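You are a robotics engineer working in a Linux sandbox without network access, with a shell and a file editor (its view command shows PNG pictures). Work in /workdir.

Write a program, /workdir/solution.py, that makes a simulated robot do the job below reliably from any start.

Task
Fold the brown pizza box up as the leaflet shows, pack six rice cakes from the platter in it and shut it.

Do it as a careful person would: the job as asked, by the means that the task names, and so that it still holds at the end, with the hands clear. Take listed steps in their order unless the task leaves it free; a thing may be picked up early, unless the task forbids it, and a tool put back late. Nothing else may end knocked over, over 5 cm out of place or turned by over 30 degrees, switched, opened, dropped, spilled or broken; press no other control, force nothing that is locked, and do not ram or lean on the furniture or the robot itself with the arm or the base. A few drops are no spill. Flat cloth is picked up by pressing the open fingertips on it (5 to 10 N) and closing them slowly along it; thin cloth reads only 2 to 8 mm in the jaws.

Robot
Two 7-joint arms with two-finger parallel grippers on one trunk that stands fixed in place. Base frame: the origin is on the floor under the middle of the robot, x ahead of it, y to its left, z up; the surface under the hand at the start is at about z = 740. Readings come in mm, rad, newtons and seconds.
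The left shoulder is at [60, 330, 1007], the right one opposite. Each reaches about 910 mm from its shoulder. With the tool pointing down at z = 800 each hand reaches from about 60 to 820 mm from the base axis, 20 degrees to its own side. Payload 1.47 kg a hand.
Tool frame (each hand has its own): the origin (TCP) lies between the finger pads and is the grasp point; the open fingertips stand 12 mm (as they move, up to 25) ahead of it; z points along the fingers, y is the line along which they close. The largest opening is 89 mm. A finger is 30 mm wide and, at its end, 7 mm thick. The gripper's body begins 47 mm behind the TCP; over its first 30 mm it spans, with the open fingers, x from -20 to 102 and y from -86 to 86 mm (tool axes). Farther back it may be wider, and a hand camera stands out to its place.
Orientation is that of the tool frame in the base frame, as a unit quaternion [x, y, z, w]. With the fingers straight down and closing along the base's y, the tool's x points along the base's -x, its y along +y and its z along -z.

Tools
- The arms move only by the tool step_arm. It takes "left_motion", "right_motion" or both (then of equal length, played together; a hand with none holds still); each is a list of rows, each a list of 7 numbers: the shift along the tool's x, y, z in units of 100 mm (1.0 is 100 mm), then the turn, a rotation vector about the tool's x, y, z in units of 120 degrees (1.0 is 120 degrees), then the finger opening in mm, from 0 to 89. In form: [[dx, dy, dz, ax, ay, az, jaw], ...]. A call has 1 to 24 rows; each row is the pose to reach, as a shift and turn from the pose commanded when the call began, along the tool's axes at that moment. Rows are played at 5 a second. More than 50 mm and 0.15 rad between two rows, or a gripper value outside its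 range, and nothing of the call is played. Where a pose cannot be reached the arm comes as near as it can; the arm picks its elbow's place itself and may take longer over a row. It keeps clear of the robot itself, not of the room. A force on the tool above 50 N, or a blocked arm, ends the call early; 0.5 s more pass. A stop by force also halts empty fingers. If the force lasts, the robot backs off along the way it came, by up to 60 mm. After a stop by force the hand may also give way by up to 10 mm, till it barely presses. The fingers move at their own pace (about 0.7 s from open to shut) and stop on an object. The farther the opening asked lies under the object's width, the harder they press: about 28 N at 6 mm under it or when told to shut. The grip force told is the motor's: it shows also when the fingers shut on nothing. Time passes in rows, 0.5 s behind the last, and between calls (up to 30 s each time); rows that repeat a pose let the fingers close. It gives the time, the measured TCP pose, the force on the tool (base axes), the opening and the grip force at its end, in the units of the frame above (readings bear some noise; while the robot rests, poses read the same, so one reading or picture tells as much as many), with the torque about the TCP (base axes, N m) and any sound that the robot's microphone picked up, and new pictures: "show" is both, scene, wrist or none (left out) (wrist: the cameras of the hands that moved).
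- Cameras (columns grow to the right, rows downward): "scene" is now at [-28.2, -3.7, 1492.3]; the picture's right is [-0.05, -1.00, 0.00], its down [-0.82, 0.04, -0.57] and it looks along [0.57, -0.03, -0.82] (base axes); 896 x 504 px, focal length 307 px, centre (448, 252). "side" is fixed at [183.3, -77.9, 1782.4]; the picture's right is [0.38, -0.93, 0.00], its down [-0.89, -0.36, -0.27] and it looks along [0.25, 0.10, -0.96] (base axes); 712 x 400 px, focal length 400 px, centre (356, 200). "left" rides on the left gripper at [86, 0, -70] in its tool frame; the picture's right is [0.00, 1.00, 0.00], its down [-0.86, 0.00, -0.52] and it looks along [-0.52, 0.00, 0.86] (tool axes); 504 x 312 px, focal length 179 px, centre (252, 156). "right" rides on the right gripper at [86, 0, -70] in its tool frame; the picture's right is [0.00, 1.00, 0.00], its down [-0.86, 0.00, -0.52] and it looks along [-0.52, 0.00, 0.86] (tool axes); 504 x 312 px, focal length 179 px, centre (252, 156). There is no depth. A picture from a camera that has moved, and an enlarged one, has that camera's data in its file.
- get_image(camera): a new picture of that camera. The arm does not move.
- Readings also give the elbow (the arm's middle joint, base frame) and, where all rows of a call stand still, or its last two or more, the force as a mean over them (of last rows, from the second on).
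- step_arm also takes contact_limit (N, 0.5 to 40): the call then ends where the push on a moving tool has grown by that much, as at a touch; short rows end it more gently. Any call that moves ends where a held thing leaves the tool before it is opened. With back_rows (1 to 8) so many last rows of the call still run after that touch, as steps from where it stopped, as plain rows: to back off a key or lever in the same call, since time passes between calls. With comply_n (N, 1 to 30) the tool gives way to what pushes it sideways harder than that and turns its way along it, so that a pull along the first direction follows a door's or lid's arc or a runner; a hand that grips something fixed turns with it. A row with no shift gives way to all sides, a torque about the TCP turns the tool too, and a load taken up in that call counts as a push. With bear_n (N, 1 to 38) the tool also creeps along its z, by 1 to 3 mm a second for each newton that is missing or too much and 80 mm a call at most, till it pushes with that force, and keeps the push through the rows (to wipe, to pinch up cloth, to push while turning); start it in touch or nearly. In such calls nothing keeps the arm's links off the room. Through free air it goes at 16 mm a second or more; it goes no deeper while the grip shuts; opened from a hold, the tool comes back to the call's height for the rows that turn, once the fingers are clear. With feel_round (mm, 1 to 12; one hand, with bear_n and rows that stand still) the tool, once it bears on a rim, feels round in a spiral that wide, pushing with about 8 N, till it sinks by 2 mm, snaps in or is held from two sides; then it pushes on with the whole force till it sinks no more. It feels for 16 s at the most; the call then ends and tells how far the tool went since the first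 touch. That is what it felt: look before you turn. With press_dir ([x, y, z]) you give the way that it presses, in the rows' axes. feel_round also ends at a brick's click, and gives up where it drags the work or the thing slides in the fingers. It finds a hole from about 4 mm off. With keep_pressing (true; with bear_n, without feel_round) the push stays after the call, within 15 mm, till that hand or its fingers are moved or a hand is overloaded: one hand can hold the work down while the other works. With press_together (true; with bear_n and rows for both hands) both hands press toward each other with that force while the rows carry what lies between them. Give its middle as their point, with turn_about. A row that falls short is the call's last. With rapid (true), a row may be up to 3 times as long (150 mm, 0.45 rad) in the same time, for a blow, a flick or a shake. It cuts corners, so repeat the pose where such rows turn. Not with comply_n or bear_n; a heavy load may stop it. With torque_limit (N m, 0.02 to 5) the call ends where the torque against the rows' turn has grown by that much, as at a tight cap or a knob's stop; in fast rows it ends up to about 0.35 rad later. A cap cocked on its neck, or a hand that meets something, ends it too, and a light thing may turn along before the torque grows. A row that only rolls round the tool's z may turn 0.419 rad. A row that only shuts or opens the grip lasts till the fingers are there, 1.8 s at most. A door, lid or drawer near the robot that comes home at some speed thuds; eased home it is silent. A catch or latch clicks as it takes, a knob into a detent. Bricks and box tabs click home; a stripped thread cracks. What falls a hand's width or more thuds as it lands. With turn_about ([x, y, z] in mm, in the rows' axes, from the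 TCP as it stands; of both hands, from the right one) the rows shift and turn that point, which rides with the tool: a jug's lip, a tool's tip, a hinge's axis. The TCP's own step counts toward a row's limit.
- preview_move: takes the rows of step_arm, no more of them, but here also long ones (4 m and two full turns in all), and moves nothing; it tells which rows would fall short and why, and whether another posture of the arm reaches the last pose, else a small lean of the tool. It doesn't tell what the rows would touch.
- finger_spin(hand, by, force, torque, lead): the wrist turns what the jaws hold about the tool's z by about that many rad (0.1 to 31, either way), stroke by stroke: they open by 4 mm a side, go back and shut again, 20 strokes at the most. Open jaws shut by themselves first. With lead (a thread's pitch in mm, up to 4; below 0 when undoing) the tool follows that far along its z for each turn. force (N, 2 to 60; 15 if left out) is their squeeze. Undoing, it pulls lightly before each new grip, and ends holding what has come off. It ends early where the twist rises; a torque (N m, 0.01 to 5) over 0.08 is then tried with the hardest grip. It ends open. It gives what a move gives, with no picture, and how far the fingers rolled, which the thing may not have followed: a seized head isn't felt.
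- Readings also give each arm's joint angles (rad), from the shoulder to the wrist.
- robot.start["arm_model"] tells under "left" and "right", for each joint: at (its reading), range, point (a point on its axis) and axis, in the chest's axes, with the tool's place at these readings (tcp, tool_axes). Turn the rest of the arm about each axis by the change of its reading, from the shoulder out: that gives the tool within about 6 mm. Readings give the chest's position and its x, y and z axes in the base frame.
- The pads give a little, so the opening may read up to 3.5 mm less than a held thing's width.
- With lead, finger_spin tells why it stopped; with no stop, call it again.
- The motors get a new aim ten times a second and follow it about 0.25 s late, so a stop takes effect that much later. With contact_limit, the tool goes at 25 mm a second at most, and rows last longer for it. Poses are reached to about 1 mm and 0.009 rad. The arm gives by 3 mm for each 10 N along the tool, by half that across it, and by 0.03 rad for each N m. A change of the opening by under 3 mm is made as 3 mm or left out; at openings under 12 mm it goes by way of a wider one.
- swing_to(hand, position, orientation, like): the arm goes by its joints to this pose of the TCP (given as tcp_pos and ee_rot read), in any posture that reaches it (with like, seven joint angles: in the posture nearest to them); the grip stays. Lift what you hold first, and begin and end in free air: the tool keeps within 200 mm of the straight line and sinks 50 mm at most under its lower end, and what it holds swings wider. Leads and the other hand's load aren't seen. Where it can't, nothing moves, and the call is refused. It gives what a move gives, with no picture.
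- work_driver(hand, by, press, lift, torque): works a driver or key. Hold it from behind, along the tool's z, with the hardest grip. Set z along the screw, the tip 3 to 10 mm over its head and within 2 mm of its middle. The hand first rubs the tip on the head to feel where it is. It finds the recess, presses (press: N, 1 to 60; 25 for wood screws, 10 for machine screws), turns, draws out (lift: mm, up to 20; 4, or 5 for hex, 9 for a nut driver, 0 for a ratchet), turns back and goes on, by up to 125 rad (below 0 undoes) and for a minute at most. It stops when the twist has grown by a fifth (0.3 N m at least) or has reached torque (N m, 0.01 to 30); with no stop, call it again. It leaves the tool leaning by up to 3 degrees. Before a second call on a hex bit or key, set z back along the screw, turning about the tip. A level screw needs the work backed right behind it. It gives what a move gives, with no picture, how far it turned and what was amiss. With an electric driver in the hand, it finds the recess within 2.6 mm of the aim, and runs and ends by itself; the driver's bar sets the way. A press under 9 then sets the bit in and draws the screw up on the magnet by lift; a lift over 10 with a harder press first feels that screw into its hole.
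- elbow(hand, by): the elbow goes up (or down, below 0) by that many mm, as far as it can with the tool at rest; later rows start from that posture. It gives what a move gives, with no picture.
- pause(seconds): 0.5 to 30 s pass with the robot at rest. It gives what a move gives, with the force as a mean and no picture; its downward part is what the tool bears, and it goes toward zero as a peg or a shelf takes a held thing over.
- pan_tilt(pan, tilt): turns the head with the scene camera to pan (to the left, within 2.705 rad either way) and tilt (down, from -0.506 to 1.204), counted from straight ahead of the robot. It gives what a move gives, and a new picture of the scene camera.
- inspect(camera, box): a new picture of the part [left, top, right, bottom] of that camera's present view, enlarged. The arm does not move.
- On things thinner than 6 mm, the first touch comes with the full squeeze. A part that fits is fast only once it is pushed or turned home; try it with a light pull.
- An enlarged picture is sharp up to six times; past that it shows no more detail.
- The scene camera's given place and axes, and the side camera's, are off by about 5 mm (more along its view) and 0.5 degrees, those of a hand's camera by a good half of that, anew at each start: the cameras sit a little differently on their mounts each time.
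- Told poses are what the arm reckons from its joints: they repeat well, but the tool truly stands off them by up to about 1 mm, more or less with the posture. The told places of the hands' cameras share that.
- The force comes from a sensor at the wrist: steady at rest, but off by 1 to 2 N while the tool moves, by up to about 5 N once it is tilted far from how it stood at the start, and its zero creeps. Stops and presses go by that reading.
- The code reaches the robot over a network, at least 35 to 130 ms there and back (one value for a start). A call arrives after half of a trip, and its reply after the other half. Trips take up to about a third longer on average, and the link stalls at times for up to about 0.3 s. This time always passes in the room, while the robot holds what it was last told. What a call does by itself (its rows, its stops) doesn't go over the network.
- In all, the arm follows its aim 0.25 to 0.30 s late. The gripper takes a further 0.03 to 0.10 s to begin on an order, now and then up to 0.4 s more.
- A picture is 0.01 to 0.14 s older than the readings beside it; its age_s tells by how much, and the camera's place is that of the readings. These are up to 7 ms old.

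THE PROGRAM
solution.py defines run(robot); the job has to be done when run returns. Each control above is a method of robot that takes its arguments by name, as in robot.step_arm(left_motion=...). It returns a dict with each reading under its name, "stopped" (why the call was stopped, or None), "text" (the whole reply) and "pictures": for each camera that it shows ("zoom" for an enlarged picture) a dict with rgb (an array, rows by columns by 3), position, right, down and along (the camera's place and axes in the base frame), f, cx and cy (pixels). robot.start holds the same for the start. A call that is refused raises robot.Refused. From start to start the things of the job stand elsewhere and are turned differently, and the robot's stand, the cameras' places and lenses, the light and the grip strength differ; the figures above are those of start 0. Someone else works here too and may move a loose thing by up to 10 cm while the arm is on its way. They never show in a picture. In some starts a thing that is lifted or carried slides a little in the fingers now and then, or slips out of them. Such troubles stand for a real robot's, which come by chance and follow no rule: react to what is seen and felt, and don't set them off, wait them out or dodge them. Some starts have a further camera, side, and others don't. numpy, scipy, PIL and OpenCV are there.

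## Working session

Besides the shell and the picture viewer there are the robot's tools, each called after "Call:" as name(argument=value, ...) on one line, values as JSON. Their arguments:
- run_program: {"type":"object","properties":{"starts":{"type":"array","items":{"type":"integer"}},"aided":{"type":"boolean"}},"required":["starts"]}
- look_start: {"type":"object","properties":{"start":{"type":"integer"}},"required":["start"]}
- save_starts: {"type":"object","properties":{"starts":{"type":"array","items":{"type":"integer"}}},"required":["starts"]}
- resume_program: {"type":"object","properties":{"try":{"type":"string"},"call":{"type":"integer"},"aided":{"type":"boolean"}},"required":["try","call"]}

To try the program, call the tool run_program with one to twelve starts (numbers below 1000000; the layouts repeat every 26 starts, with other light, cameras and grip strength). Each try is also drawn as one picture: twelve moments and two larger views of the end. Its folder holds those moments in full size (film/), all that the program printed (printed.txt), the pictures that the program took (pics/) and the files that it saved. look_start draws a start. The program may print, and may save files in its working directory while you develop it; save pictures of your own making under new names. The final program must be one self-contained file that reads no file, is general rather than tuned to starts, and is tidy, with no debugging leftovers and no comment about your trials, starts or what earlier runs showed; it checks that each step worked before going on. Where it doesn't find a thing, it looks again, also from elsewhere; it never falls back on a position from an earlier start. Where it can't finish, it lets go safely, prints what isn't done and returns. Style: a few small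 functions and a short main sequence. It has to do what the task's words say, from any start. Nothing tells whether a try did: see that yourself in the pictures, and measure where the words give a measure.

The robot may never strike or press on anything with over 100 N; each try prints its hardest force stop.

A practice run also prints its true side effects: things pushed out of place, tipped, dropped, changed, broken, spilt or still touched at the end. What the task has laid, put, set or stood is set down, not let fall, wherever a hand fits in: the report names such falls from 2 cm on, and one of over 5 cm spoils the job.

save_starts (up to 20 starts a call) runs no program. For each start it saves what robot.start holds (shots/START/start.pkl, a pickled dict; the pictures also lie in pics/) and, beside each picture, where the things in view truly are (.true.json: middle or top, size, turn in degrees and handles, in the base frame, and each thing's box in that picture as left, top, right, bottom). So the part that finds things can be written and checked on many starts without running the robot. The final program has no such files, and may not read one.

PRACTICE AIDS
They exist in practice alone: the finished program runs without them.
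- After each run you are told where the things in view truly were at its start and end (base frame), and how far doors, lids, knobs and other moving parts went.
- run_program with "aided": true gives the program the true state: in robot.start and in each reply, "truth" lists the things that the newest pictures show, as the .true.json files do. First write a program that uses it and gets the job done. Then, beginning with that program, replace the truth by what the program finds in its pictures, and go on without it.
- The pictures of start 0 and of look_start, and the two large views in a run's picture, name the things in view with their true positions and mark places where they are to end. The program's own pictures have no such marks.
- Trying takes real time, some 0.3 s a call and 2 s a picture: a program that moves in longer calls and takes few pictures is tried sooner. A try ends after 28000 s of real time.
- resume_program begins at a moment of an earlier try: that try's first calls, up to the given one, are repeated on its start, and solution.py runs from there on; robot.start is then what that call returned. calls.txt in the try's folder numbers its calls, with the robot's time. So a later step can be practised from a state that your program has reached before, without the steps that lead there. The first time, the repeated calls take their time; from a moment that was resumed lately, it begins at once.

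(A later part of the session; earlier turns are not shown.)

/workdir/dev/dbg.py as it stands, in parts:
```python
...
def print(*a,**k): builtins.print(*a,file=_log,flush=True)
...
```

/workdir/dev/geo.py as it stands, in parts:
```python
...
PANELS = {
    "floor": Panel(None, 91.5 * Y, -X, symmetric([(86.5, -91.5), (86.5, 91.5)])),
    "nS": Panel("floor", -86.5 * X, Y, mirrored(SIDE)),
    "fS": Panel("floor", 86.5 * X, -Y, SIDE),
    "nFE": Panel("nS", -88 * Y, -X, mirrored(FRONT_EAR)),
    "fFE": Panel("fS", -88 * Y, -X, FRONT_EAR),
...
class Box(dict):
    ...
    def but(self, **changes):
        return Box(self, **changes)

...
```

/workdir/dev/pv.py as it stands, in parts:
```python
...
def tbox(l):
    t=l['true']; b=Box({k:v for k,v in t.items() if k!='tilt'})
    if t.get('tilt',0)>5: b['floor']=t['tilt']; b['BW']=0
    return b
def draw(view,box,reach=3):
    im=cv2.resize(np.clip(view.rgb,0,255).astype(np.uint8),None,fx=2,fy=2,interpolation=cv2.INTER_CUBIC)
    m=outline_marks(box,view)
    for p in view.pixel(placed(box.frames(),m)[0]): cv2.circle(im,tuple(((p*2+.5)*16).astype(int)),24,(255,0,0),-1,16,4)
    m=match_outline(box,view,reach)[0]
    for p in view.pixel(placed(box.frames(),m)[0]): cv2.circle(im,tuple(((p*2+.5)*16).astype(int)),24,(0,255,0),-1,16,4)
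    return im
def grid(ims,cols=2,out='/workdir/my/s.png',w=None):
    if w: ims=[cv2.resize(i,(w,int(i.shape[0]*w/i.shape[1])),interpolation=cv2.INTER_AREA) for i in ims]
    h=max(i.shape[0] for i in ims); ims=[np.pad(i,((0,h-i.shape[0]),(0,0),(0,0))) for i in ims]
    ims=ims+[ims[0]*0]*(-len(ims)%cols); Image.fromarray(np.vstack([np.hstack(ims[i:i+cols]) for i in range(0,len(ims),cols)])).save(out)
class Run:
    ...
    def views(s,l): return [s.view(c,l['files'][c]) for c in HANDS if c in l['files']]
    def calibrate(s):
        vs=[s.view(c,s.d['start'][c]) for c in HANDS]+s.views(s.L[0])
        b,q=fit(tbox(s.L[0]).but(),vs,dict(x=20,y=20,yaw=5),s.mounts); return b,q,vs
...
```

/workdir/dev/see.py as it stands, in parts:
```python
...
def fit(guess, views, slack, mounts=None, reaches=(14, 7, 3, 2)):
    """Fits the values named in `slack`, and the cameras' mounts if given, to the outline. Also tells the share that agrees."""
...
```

View /workdir/my/s.png

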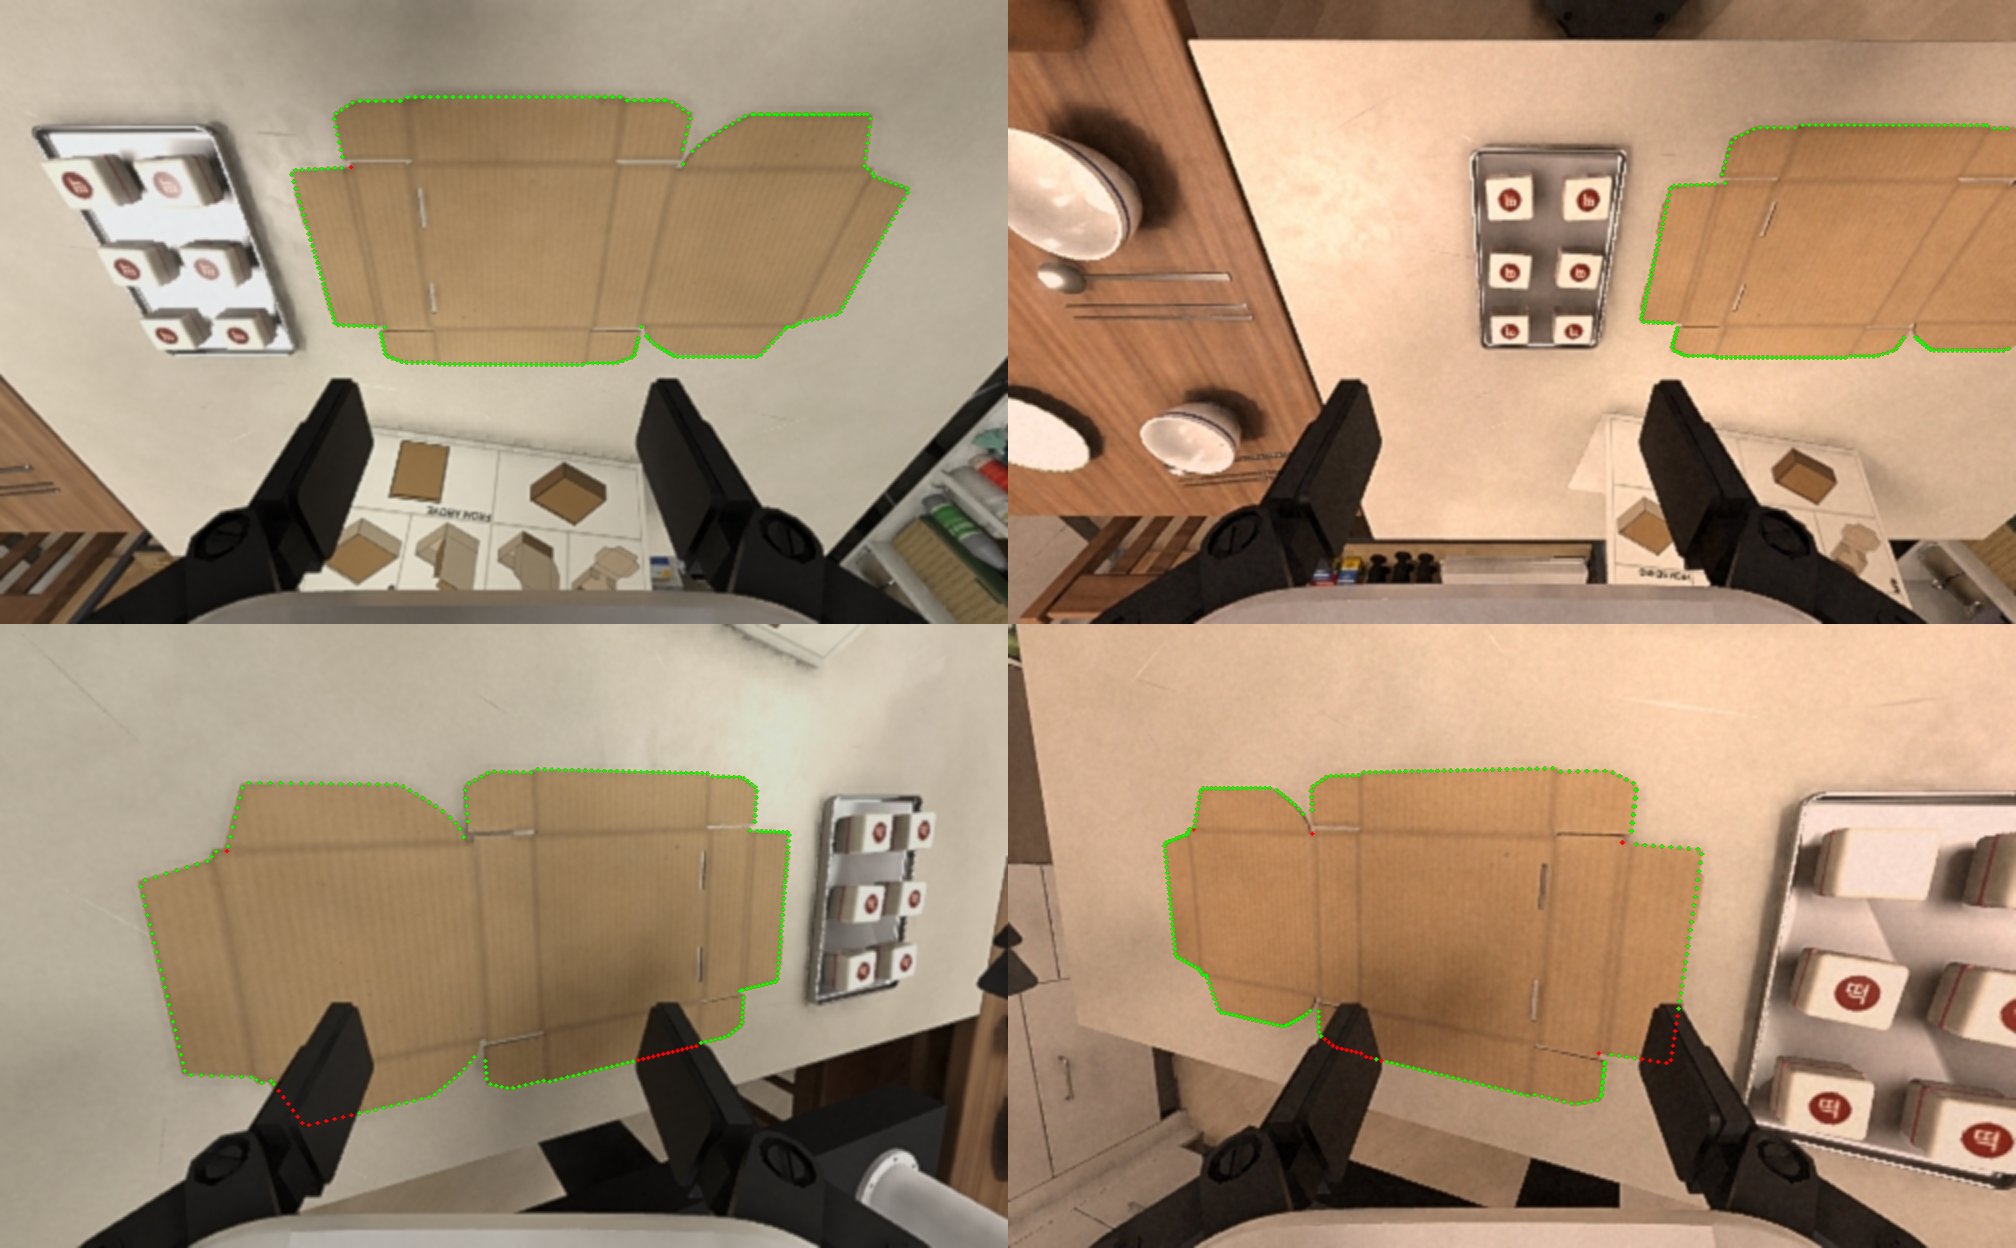

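```bash
cd /workdir/dev; cat > ev1.py <<'E'
from pv import *
import collections
rng=np.random.default_rng(0); res=collections.defaultdict(list)
for n in RUNS[int(sys.argv[1])::int(sys.argv[2])]:
    R=Run(n); R.calibrate(); cnt=collections.Counter()
    for l in R.L:
        if 'scene' not in l['files'] or l['tag'] in('ear','before'): continue
        tag=l['tag']; cnt[tag]+=1
        if tag.startswith('=='): tag='== '+tag.split()[2]
        elif tag in('pressed',): tag+=str(cnt[tag])
        T=tbox(l); slack=dict(x=8,y=8,yaw=3,**{k:5 for k in PANELS if abs(T[k])>3})
        G=T.but(**{k:T[k]+rng.normal()*s/2 for k,s in slack.items()})
        t=time.time(); b,q=fit(G,R.views(l),slack)
        res[tag].append([b[k]-T[k] for k in('x','y','yaw')]+[q,time.time()-t])
        if np.abs(res[tag][-1][:2]).max()>3 or q<.4: print('  bad',n,tag,l['t'],np.array(res[tag][-1]))
for k,v in res.items():
    v=np.array(v); print(f'{k:20s}',len(v),'mean',v[:,:3].mean(0),'sd',v[:,:3].std(0),'q',v[:,3].min().round(2),v[:,3].mean().round(2),'t',v[:,4].mean().round(2))
E
export OMP_NUM_THREADS=1 OPENBLAS_NUM_THREADS=1; python3 ev1.py 12 1
```

```text
  bad 025_start0 == raise_lid 248.5 [-3.1  -0.38 -0.76  0.66  0.71]
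  bad 025_start10 == front_ears 140.0 [0.57 0.71 0.31 0.4  0.72]
  bad 025_start10 == raise_front 149.7 [ 2.28 -4.62  0.65  0.32  0.77]
  bad 025_start10 == place_tray 198.8 [ 0.78  0.92 -0.03  0.37  0.73]
  bad 025_start10 == start_far_wing 225.4 [-0.06  4.33 -0.11  0.38  0.97]
  bad 025_start10 == let_lid_up 280.5 [ 0.71  1.57 -0.01  0.38  1.03]
  bad 025_start10 == pack 359.1 [-0.39  2.91 -0.1   0.28  1.07]
  bad 025_start12 == fold_flap 289.7 [-0.69  4.9  -0.21  0.59  0.85]
  bad 025_start14 == fold_flap 283.4 [-0.84  3.99 -0.12  0.64  0.95]
  bad 025_start37 == fold_flap 273.1 [-1.4   4.28 -0.19  0.6   0.65]
  bad 025_start42 == crease_front 162.4 [-0.66  3.36  0.12  0.73  0.63]
  bad 025_start42 == fold_flap 267.9 [0.03 6.06 0.18 0.59 0.94]
  bad 025_start43 == fold_flap 271.4 [ 0.49  3.32 -0.05  0.59  0.87]
  bad 025_start51 == start_far_wing 230.7 [ 4.87 -1.65  0.47  0.41  0.87]
  bad 025_start8 == crease_front 165.5 [ 3.14 -1.24 -0.6   0.77  0.87]
  bad 025_start9 pressed1 40.2 [-5.28 -4.37  1.22  0.41  0.38]
  bad 025_start9 == crease_front 169.6 [-2.67  3.45  1.04  0.67  0.81]
  bad 025_start9 again 202.8 [-3.04  1.67  0.48  0.62  0.78]
  bad 025_start9 == raise_lid 259.6 [ -2.79 -17.47  -0.67   0.48   0.74]
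== survey            12 mean [0.01 0.57 0.  ] sd [0.74 0.73 0.21] q 0.85 0.89 t 0.53
== pull              12 mean [-0.    0.17  0.12] sd [0.7  0.93 0.23] q 0.56 0.76 t 0.53
== start_far_wall    12 mean [-0.1   0.33 -0.13] sd [0.94 1.05 0.37] q 0.49 0.67 t 0.45
pressed1             12 mean [0.01 0.24 0.06] sd [1.84 2.13 0.44] q 0.41 0.56 t 0.37
== fold_near_wall    12 mean [0.05 0.03 0.09] sd [0.68 0.93 0.31] q 0.47 0.64 t 0.68
pressed2             12 mean [0.23 0.4  0.09] sd [0.9  1.39 0.34] q 0.68 0.77 t 0.68
== fold_far_wall     12 mean [-0.13  0.25 -0.05] sd [0.69 1.24 0.38] q 0.67 0.79 t 0.71
== back_ears         12 mean [-0.11  0.42 -0.1 ] sd [0.69 1.29 0.3 ] q 0.61 0.74 t 0.75
shifted              12 mean [-0.57  0.04  0.16] sd [1.06 0.7  0.2 ] q 0.44 0.64 t 0.74
held                 12 mean [-0.47 -0.06  0.23] sd [1.09 0.8  0.21] q 0.51 0.68 t 0.66
== front_ears        12 mean [-0.05 -0.    0.23] sd [1.22 0.84 0.26] q 0.4 0.67 t 0.69
== raise_front       12 mean [ 0.58 -1.04  0.03] sd [1.35 1.73 0.49] q 0.32 0.67 t 0.75
== crease_front      12 mean [0.51 0.61 0.19] sd [1.4  1.71 0.46] q 0.53 0.74 t 0.77
rolled               15 mean [-0.51  0.83  0.  ] sd [0.76 1.31 0.38] q 0.47 0.79 t 0.81
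again                3 mean [-0.99  0.49  0.15] sd [1.45 1.04 0.27] q 0.62 0.65 t 0.79
== roll_front        12 mean [-0.42  1.01  0.  ] sd [0.65 1.16 0.4 ] q 0.48 0.78 t 0.8
== place_tray        12 mean [-0.45  0.78 -0.1 ] sd [0.94 1.05 0.22] q 0.37 0.73 t 0.8
== raise_lid         12 mean [-1.33 -0.8  -0.39] sd [1.09 5.14 0.26] q 0.48 0.61 t 0.81
== start_far_wing    11 mean [-0.81  0.56 -0.36] sd [1.98 1.67 0.38] q 0.38 0.52 t 0.84
== lay_lid           11 mean [-0.47  1.22 -0.26] sd [1.23 0.97 0.28] q 0.54 0.57 t 0.76
== fold_far_wing     11 mean [-0.42  0.94 -0.19] sd [1.31 0.58 0.24] q 0.52 0.59 t 0.79
== fold_near_wing    11 mean [-0.39  0.98 -0.2 ] sd [1.53 0.7  0.2 ] q 0.53 0.58 t 0.86
== fold_flap         11 mean [-0.57  3.03 -0.21] sd [1.14 1.65 0.21] q 0.5 0.58 t 0.9
lid up               11 mean [-0.32  1.26 -0.37] sd [0.73 0.84 0.18] q 0.41 0.75 t 0.96
== let_lid_up        11 mean [-0.1   0.01 -0.03] sd [0.63 0.94 0.23] q 0.38 0.65 t 1.03
== pack              11 mean [-0.29  1.3  -0.08] sd [0.58 1.09 0.23] q 0.28 0.64 t 1.0
later                30 mean [-0.72  0.13 -0.03] sd [0.56 1.19 0.48] q 0.56 0.71 t 0.98
== shut              10 mean [-0.73  0.18 -0.03] sd [0.59 1.25 0.49] q 0.57 0.71 t 0.98
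```

```bash
cd /workdir/dev; cat > sv.py <<'E'
from pv import *
ims=[]
for a in sys.argv[1:]:
    n,tag=a.split(':'); R=Run(n if '_' in n else '025_start'+n); R.calibrate()
    l=[l for l in R.L if l['tag'].endswith(tag) or str(l['t'])==tag][0]; print(a,{k:round(v) for k,v in tbox(l).items()},'seen',list(l['seen']))
    ims+=[draw(v,tbox(l)) for v in R.views(l)]
grid(ims,2,w=900)
E
python3 sv.py 10:raise_front 42:fold_flap 51:start_far_wing 9:40.2
```

```text
10:raise_front {'nS': 84, 'fS': 87, 'nFE': 92, 'fFE': 89, 'nBE': 89, 'fBE': 89, 'FW': 43, 'WT': 1, 'IW': 1, 'BW': 0, 'LID': 0, 'nW': 0, 'fW': 1, 'FL': 0, 'x': 451, 'y': 116, 'yaw': 2} seen ['x', 'y', 'yaw', 'tilt', 'BW', 'fBE', 'nBE', 'IW', 'fS', 'nS', 'WT', 'FW']
42:fold_flap {'nS': 89, 'fS': 89, 'nFE': 90, 'fFE': 90, 'nBE': 89, 'fBE': 92, 'FW': 90, 'WT': 81, 'IW': 98, 'BW': 0, 'LID': 0, 'nW': 95, 'fW': 94, 'FL': 51, 'x': 341, 'y': -29, 'yaw': 2, 'floor': 23} seen ['x', 'y', 'yaw', 'tilt', 'LID', 'fW', 'nW', 'BW', 'FL', 'fBE', 'nBE', 'fS']
51:start_far_wing {'nS': 89, 'fS': 89, 'nFE': 90, 'fFE': 90, 'nBE': 90, 'fBE': 92, 'FW': 90, 'WT': 82, 'IW': 98, 'BW': 31, 'LID': 0, 'nW': 0, 'fW': 88, 'FL': -1, 'x': 443, 'y': -30, 'yaw': 2} seen ['x', 'y', 'yaw', 'tilt', 'fS', 'nS', 'IW', 'fBE', 'nBE', 'FW', 'WT', 'BW']
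9:40.2 {'nS': 1, 'fS': 13, 'nFE': 0, 'fFE': 0, 'nBE': 0, 'fBE': 0, 'FW': 0, 'WT': 0, 'IW': 0, 'BW': 0, 'LID': 0, 'nW': 0, 'fW': 0, 'FL': 0, 'x': 361, 'y': 114, 'yaw': 2} seen ['x', 'y', 'yaw', 'tilt', 'nS', 'BW', 'fS', 'nFE', 'fBE', 'nBE', 'FW', 'WT']
```

View /workdir/my/s.png

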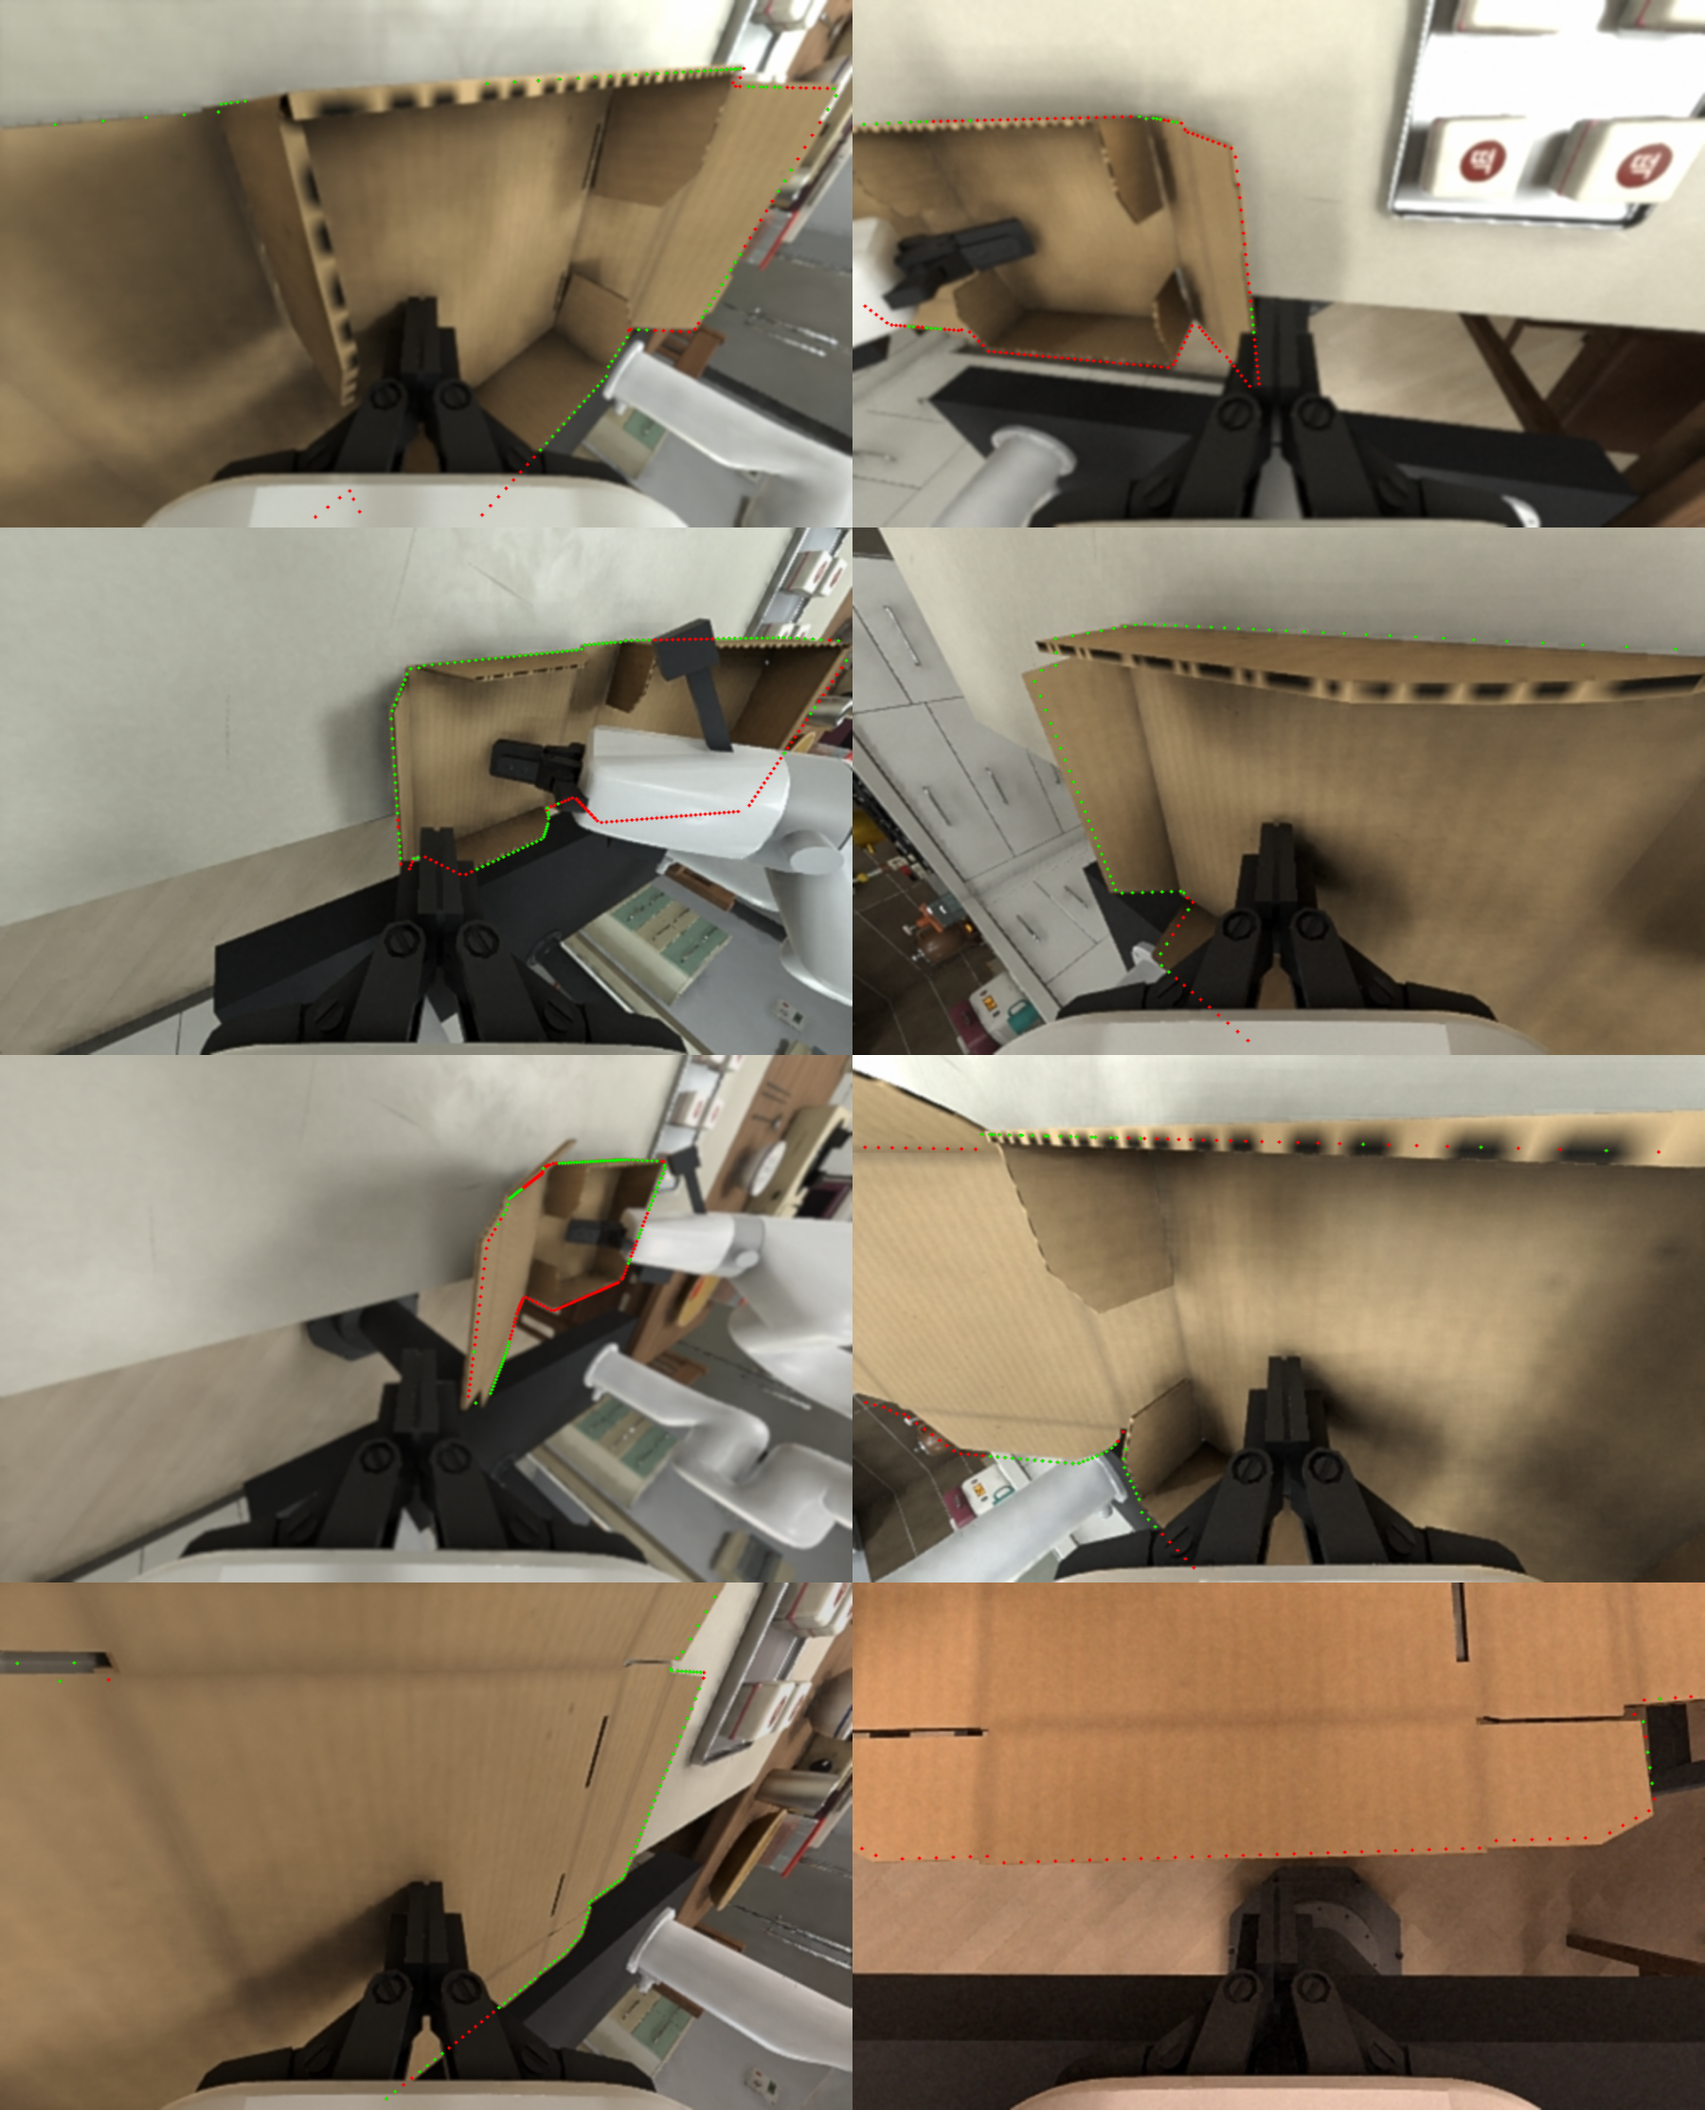

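```bash
cd /workdir; wc -l dev/*.py; cat dev/geo.py dev/see.py
```

```text
   158 dev/a1.py
   335 dev/a2.py
   379 dev/a3.py
   405 dev/a4.py
   463 dev/a5.py
    15 dev/data.py
    29 dev/dbg.py
    19 dev/e1.py
    13 dev/e2.py
    25 dev/e3.py
    22 dev/e4.py
    30 dev/e5.py
    26 dev/e6.py
    39 dev/e7.py
    34 dev/e8.py
    17 dev/ev1.py
   100 dev/geo.py
   109 dev/lib0.py
   172 dev/lib1.py
    12 dev/loc.py
    10 dev/looks.py
    24 dev/main1.py
    10 dev/mc.py
    27 dev/pv.py
   145 dev/see.py
   252 dev/sim.py
   240 dev/sim_old.py
   249 dev/sim_old2.py
     7 dev/sv.py
     6 dev/t0.py
     4 dev/t1.py
     4 dev/t2.py
     3 dev/t3.py
     4 dev/t4.py
    30 dev/tools.py
    53 dev/x1.py
  3470 total
import re
from collections import namedtuple

import cv2
import numpy as np
from scipy.ndimage import gaussian_filter1d, map_coordinates
from scipy.optimize import least_squares
from scipy.spatial.transform import Rotation

X, Y, Z = np.eye(3)
HANDS = ("left", "right")
TABLE = 740.0
CARD = 3.0


def vec(*values):
    return np.array(values, float)


def unit(v):
    return v / np.linalg.norm(v, axis=-1, keepdims=True)


def turn(axis, degrees):
    return Rotation.from_rotvec(np.asarray(axis, float) * np.radians(degrees))


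def matrix(axis, degrees=1):
    return cv2.Rodrigues(np.radians(degrees) * np.asarray(axis, float))[0]


def span(a, b, step=8):
    return np.linspace(a, b, int(np.ceil(abs(b - a) / step)) + 1)


def ramp(x, a, b, at_a, at_b):
    return np.interp(x, [a, b], [at_a, at_b])


def mirrored(outline):
    return [(-u, v) for u, v in outline[::-1]]


def symmetric(half):
    return half + mirrored(half)


SIDE = [(86.5, -88), (136.5, -88), (136.5, 88), (86.5, 88)]
FRONT_EAR = [(89.5, -147), (124, -147), (134, -127), (134, -88), (89.5, -88)]
BACK_EAR = [(89.5, 88), (134, 88), (134, 124), (124, 144), (89.5, 144)]
WING = [(82, 147.5), (90.5, 149.7), (98.5, 155.5), (107.5, 165.7), (116, 179), (124, 192), (124, 289), (82, 305)]
Panel = namedtuple("Panel", "parent pivot axis outline")
PANELS = {
    "floor": Panel(None, 91.5 * Y, -X, symmetric([(86.5, -91.5), (86.5, 91.5)])),
    "nS": Panel("floor", -86.5 * X, Y, mirrored(SIDE)),
    "fS": Panel("floor", 86.5 * X, -Y, SIDE),
    "nFE": Panel("nS", -88 * Y, -X, mirrored(FRONT_EAR)),
    "fFE": Panel("fS", -88 * Y, -X, FRONT_EAR),
    "nBE": Panel("nS", 88 * Y, X, mirrored(BACK_EAR)),
    "fBE": Panel("fS", 88 * Y, X, BACK_EAR),
    "FW": Panel("floor", -91.5 * Y, -X, symmetric([(87, -141.5), (87, -91.5)])),
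    "WT": Panel("FW", -141.5 * Y, -X, symmetric([(83, -148.5), (83, -141.5)])),
    "IW": Panel("WT", -148.5 * Y, -X, symmetric([(81, -195.5), (83, -148.5)])),
    "BW": Panel(None, 91.5 * Y, X, symmetric([(86.5, 91.5), (86.5, 141.5)])),
    "LID": Panel("BW", 141.5 * Y, X, symmetric([(82, 141.5), (82, 314)])),
    "nW": Panel("LID", -82 * X, Y, mirrored(WING)),
    "fW": Panel("LID", 82 * X, -Y, WING),
    "FL": Panel("LID", 314 * Y, X, symmetric([(77, 314), (65.5, 354)])),
}


class Box(dict):
    """x, y and yaw of the floor's middle and the angle of each panel at its crease."""

    def __missing__(self, name):
        return 0.0

    def but(self, **changes):
        return Box(self, **changes)

    def frame(self, name=None):
        if name is None:
            return matrix(Z, self["yaw"]), vec(self["x"], self["y"], TABLE + CARD / 2)
        panel = PANELS[name]
        R, t = self.frame(panel.parent)
        fold = matrix(panel.axis, self[name])
        return R @ fold, t + R @ (panel.pivot - fold @ panel.pivot)

    def frames(self):
        return tuple(map(np.array, zip(*map(self.frame, PANELS))))

    def at(self, u, v, w=0, on=None):
        R, t = self.frame(on)
        return R @ vec(u, v, w) + t

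    def way(self, u, v, w=0, on=None):
        return self.frame(on)[0] @ vec(u, v, w)

    def tool(self, camera, towards=0, lean=0):
        return tool(camera + self["yaw"], towards + self["yaw"], lean)


Marks = namedtuple("Marks", "panel place along")


def rim_marks():
    """Places along the rim of both faces of each panel, with the rim's direction there."""
    rows = []
    for index, panel in enumerate(PANELS.values()):
        corners = np.array(panel.outline)
        for a, b in zip(corners, np.roll(corners, -1, 0)):
            count = round(np.linalg.norm(b - a) / 6)
            rows += [(index, (*a + (b - a) * (k + 0.5) / count, w), (*unit(b - a), 0)) for k in range(count) for w in (-CARD / 2, CARD / 2)]
    return Marks(*map(np.array, zip(*rows)))


RIM = rim_marks()


def placed(frames, marks):
    R, t = frames[0][marks.panel], frames[1][marks.panel]
    return np.einsum("nij,nj->ni", R, marks.place) + t, np.einsum("nij,nj->ni", R, marks.along)


def first_hit(frames, eye, points):
    """How far along the rays from the eye (0) through the points (1) they meet card."""
    nearest = np.full(len(points), np.inf)
    for panel, R, t in zip(PANELS.values(), *frames):
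        corners = np.array(panel.outline)
        outward = unit(np.roll(corners, -1, 0) - corners) @ [[0, -1], [1, 0]]
        normals = np.vstack([np.pad(outward, ((0, 0), (0, 1))), Z, -Z]) @ R.T
        room = np.r_[(outward * corners).sum(1), CARD / 2, CARD / 2] + normals @ (t - eye)
        rate = (points - eye) @ normals.T + 1e-9
        enter = np.where(rate < 0, room / rate, 0).max(1)
        leave = np.where(rate > 0, room / rate, np.inf).min(1)
        nearest = np.where(enter < leave, np.minimum(nearest, enter), nearest)
    return nearest


def tint_of(rgb):
    return np.log((rgb[..., 0] + 8.0) / (rgb[..., 2] + 8.0))


def table_tint(picture):
    rgb = picture["rgb"].astype(float)
    return np.median(tint_of(rgb)[rgb[..., 2] >= np.percentile(rgb[..., 2], 85)])


class View:
    """A picture with its camera."""

    def __init__(self, camera, picture, neutral):
        self.camera, self.f, self.centre = camera, picture["f"], vec(picture["cx"], picture["cy"]) - 0.5
        self.told = vec(*picture["position"]), vec(picture["right"], picture["down"], picture["along"])
        self.eye, self.axes = self.told
        rgb = cv2.GaussianBlur(picture["rgb"].astype(np.float32), (0, 0), 0.6)
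        self.rgb = rgb
        self.warmth = rgb[..., 0] + 8 - (rgb[..., 2] + 8) * np.exp(neutral)
        self.brown = np.clip((tint_of(rgb) - neutral - 0.09) / 0.16, 0, 1) * np.clip(self.warmth / 8 - 0.5, 0, 1)
        self.light = np.log(rgb.mean(2) + 15)

    def mount(self, error):
        """Corrects the camera's told place by a shift and a turn in its own axes."""
        self.eye = self.told[0] + error[:3] @ self.told[1]
        self.axes = matrix(error[3:]) @ self.told[1]
        return self

    def depth(self, points):
        return np.maximum((points - self.eye) @ self.axes[2], 1)

    def pixel(self, points):
        return self.centre + self.f * ((points - self.eye) @ self.axes[:2].T) / self.depth(points)[..., None]

    def point(self, pixels, height):
        rays = self.axes[2] + (pixels - self.centre) @ self.axes[:2] / self.f
        return self.eye + rays * (height - self.eye[2]) / rays[..., 2:]

    def shows(self, points, margin=4):
        pixels = self.pixel(points)
        return (self.depth(points) > 40) & (pixels > margin).all(-1) & (pixels < vec(*self.brown.shape[::-1]) - margin).all(-1)

    def read(self, layer, pixels, outside="nearest"):
        return map_coordinates(layer, np.moveaxis(pixels[..., ::-1], -1, 0), order=1, mode=outside)

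    def across(self, points, along):
        """The direction in the picture, and the step in space for one pixel, across a line to its right."""
        side = unit(np.cross(points - self.eye, along))
        way = unit(side @ self.axes[:2].T)
        return way, side / (way * (self.pixel(points + side) - self.pixel(points))).sum(-1, keepdims=True)


def outline_marks(box, view):
    """The rim marks that lie on the box's outline in a view, running so that the card is on one side."""
    frames = box.frames()
    points, along = placed(frames, RIM)
    marks = Marks(*(a[view.shows(points)] for a in RIM))
    points, along = placed(frames, marks)
    _, step = view.across(points, along)
    card = np.isfinite(first_hit(frames, view.eye, np.vstack([points + k * step for k in (-5, -2, -0.1, 0.1, 2, 5)]))).reshape(6, -1)
    forward, backward = card[:3].all(0) & ~card[3:].any(0), card[3:].all(0) & ~card[:3].any(0)
    marks = marks._replace(along=marks.along * np.where(backward, -1, 1)[:, None])
    return Marks(*(a[forward | backward] for a in marks))


def match_outline(box, view, reach):
    """For each mark on the outline, the place across it, within `reach` mm, where brown ends in the picture."""
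    marks = outline_marks(box, view)
    points, along = placed(box.frames(), marks)
    way, step = view.across(points, along)
    size = np.linalg.norm(step, axis=1)
    offsets = np.arange(-24, 24.1, 0.5)
    line = view.pixel(points)[:, None] + way[:, None] * offsets[:, None]
    brown = gaussian_filter1d(view.read(view.brown, line), 1.5)
    fall = -gaussian_filter1d(view.read(view.warmth, line), 1.5, order=1)
    ends = (np.roll(brown, 6, 1) > 0.6) & (np.roll(brown, -6, 1) < 0.4)
    score = np.where(ends & (np.abs(offsets) < np.minimum(20, 1.5 + reach / size)[:, None]), fall, 0)
    rows, best = np.arange(len(score)), score.argmax(1)
    before, peak, after = (fall[rows, np.clip(best + k, 0, len(offsets) - 1)] for k in (-1, 0, 1))
    found = (score[rows, best] > 0.3) & (peak > before) & (peak > after)
    target = (line[rows, best] * way).sum(1) + (after - before) / (4 * (2 * peak - before - after) + 1e-9)
    return Marks(*(a[found] for a in marks)), way[found], target[found], (0.5 + 0.6 / size)[found], len(found)


MOUNT_SLACK = vec(2, 2, 3, 0.3, 0.3, 0.3)


def fit(guess, views, slack, mounts=None, reaches=(14, 7, 3, 2)):
    """Fits the values named in `slack`, and the cameras' mounts if given, to the outline. Also tells the share that agrees."""
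    def unpack(values):
        if mounts:
            mounts.update(zip(HANDS, values[len(slack):].reshape(2, 6) * MOUNT_SLACK))
            for view in views:
                view.mount(mounts[view.camera])
        return guess.but(**{name: guess[name] + value * slack[name] for name, value in zip(slack, values)})

    def misses(values):
        frames = unpack(values).frames()
        return np.concatenate([((view.pixel(placed(frames, marks)[0]) * way).sum(1) - target) / noise
                               for view, (marks, way, target, noise, _) in zip(views, matches)])

    values = np.zeros(len(slack) + 12 * bool(mounts))
    for reach in reaches:
        matches = [match_outline(unpack(values), view, reach) for view in views]
        values = least_squares(lambda v: np.r_[misses(v), 3 * v], values, loss="cauchy", f_scale=reach / 3, max_nfev=8, diff_step=None).x
    return unpack(values), (np.abs(misses(values)) < 1.5).sum() / max(60, sum(match[-1] for match in matches))
```

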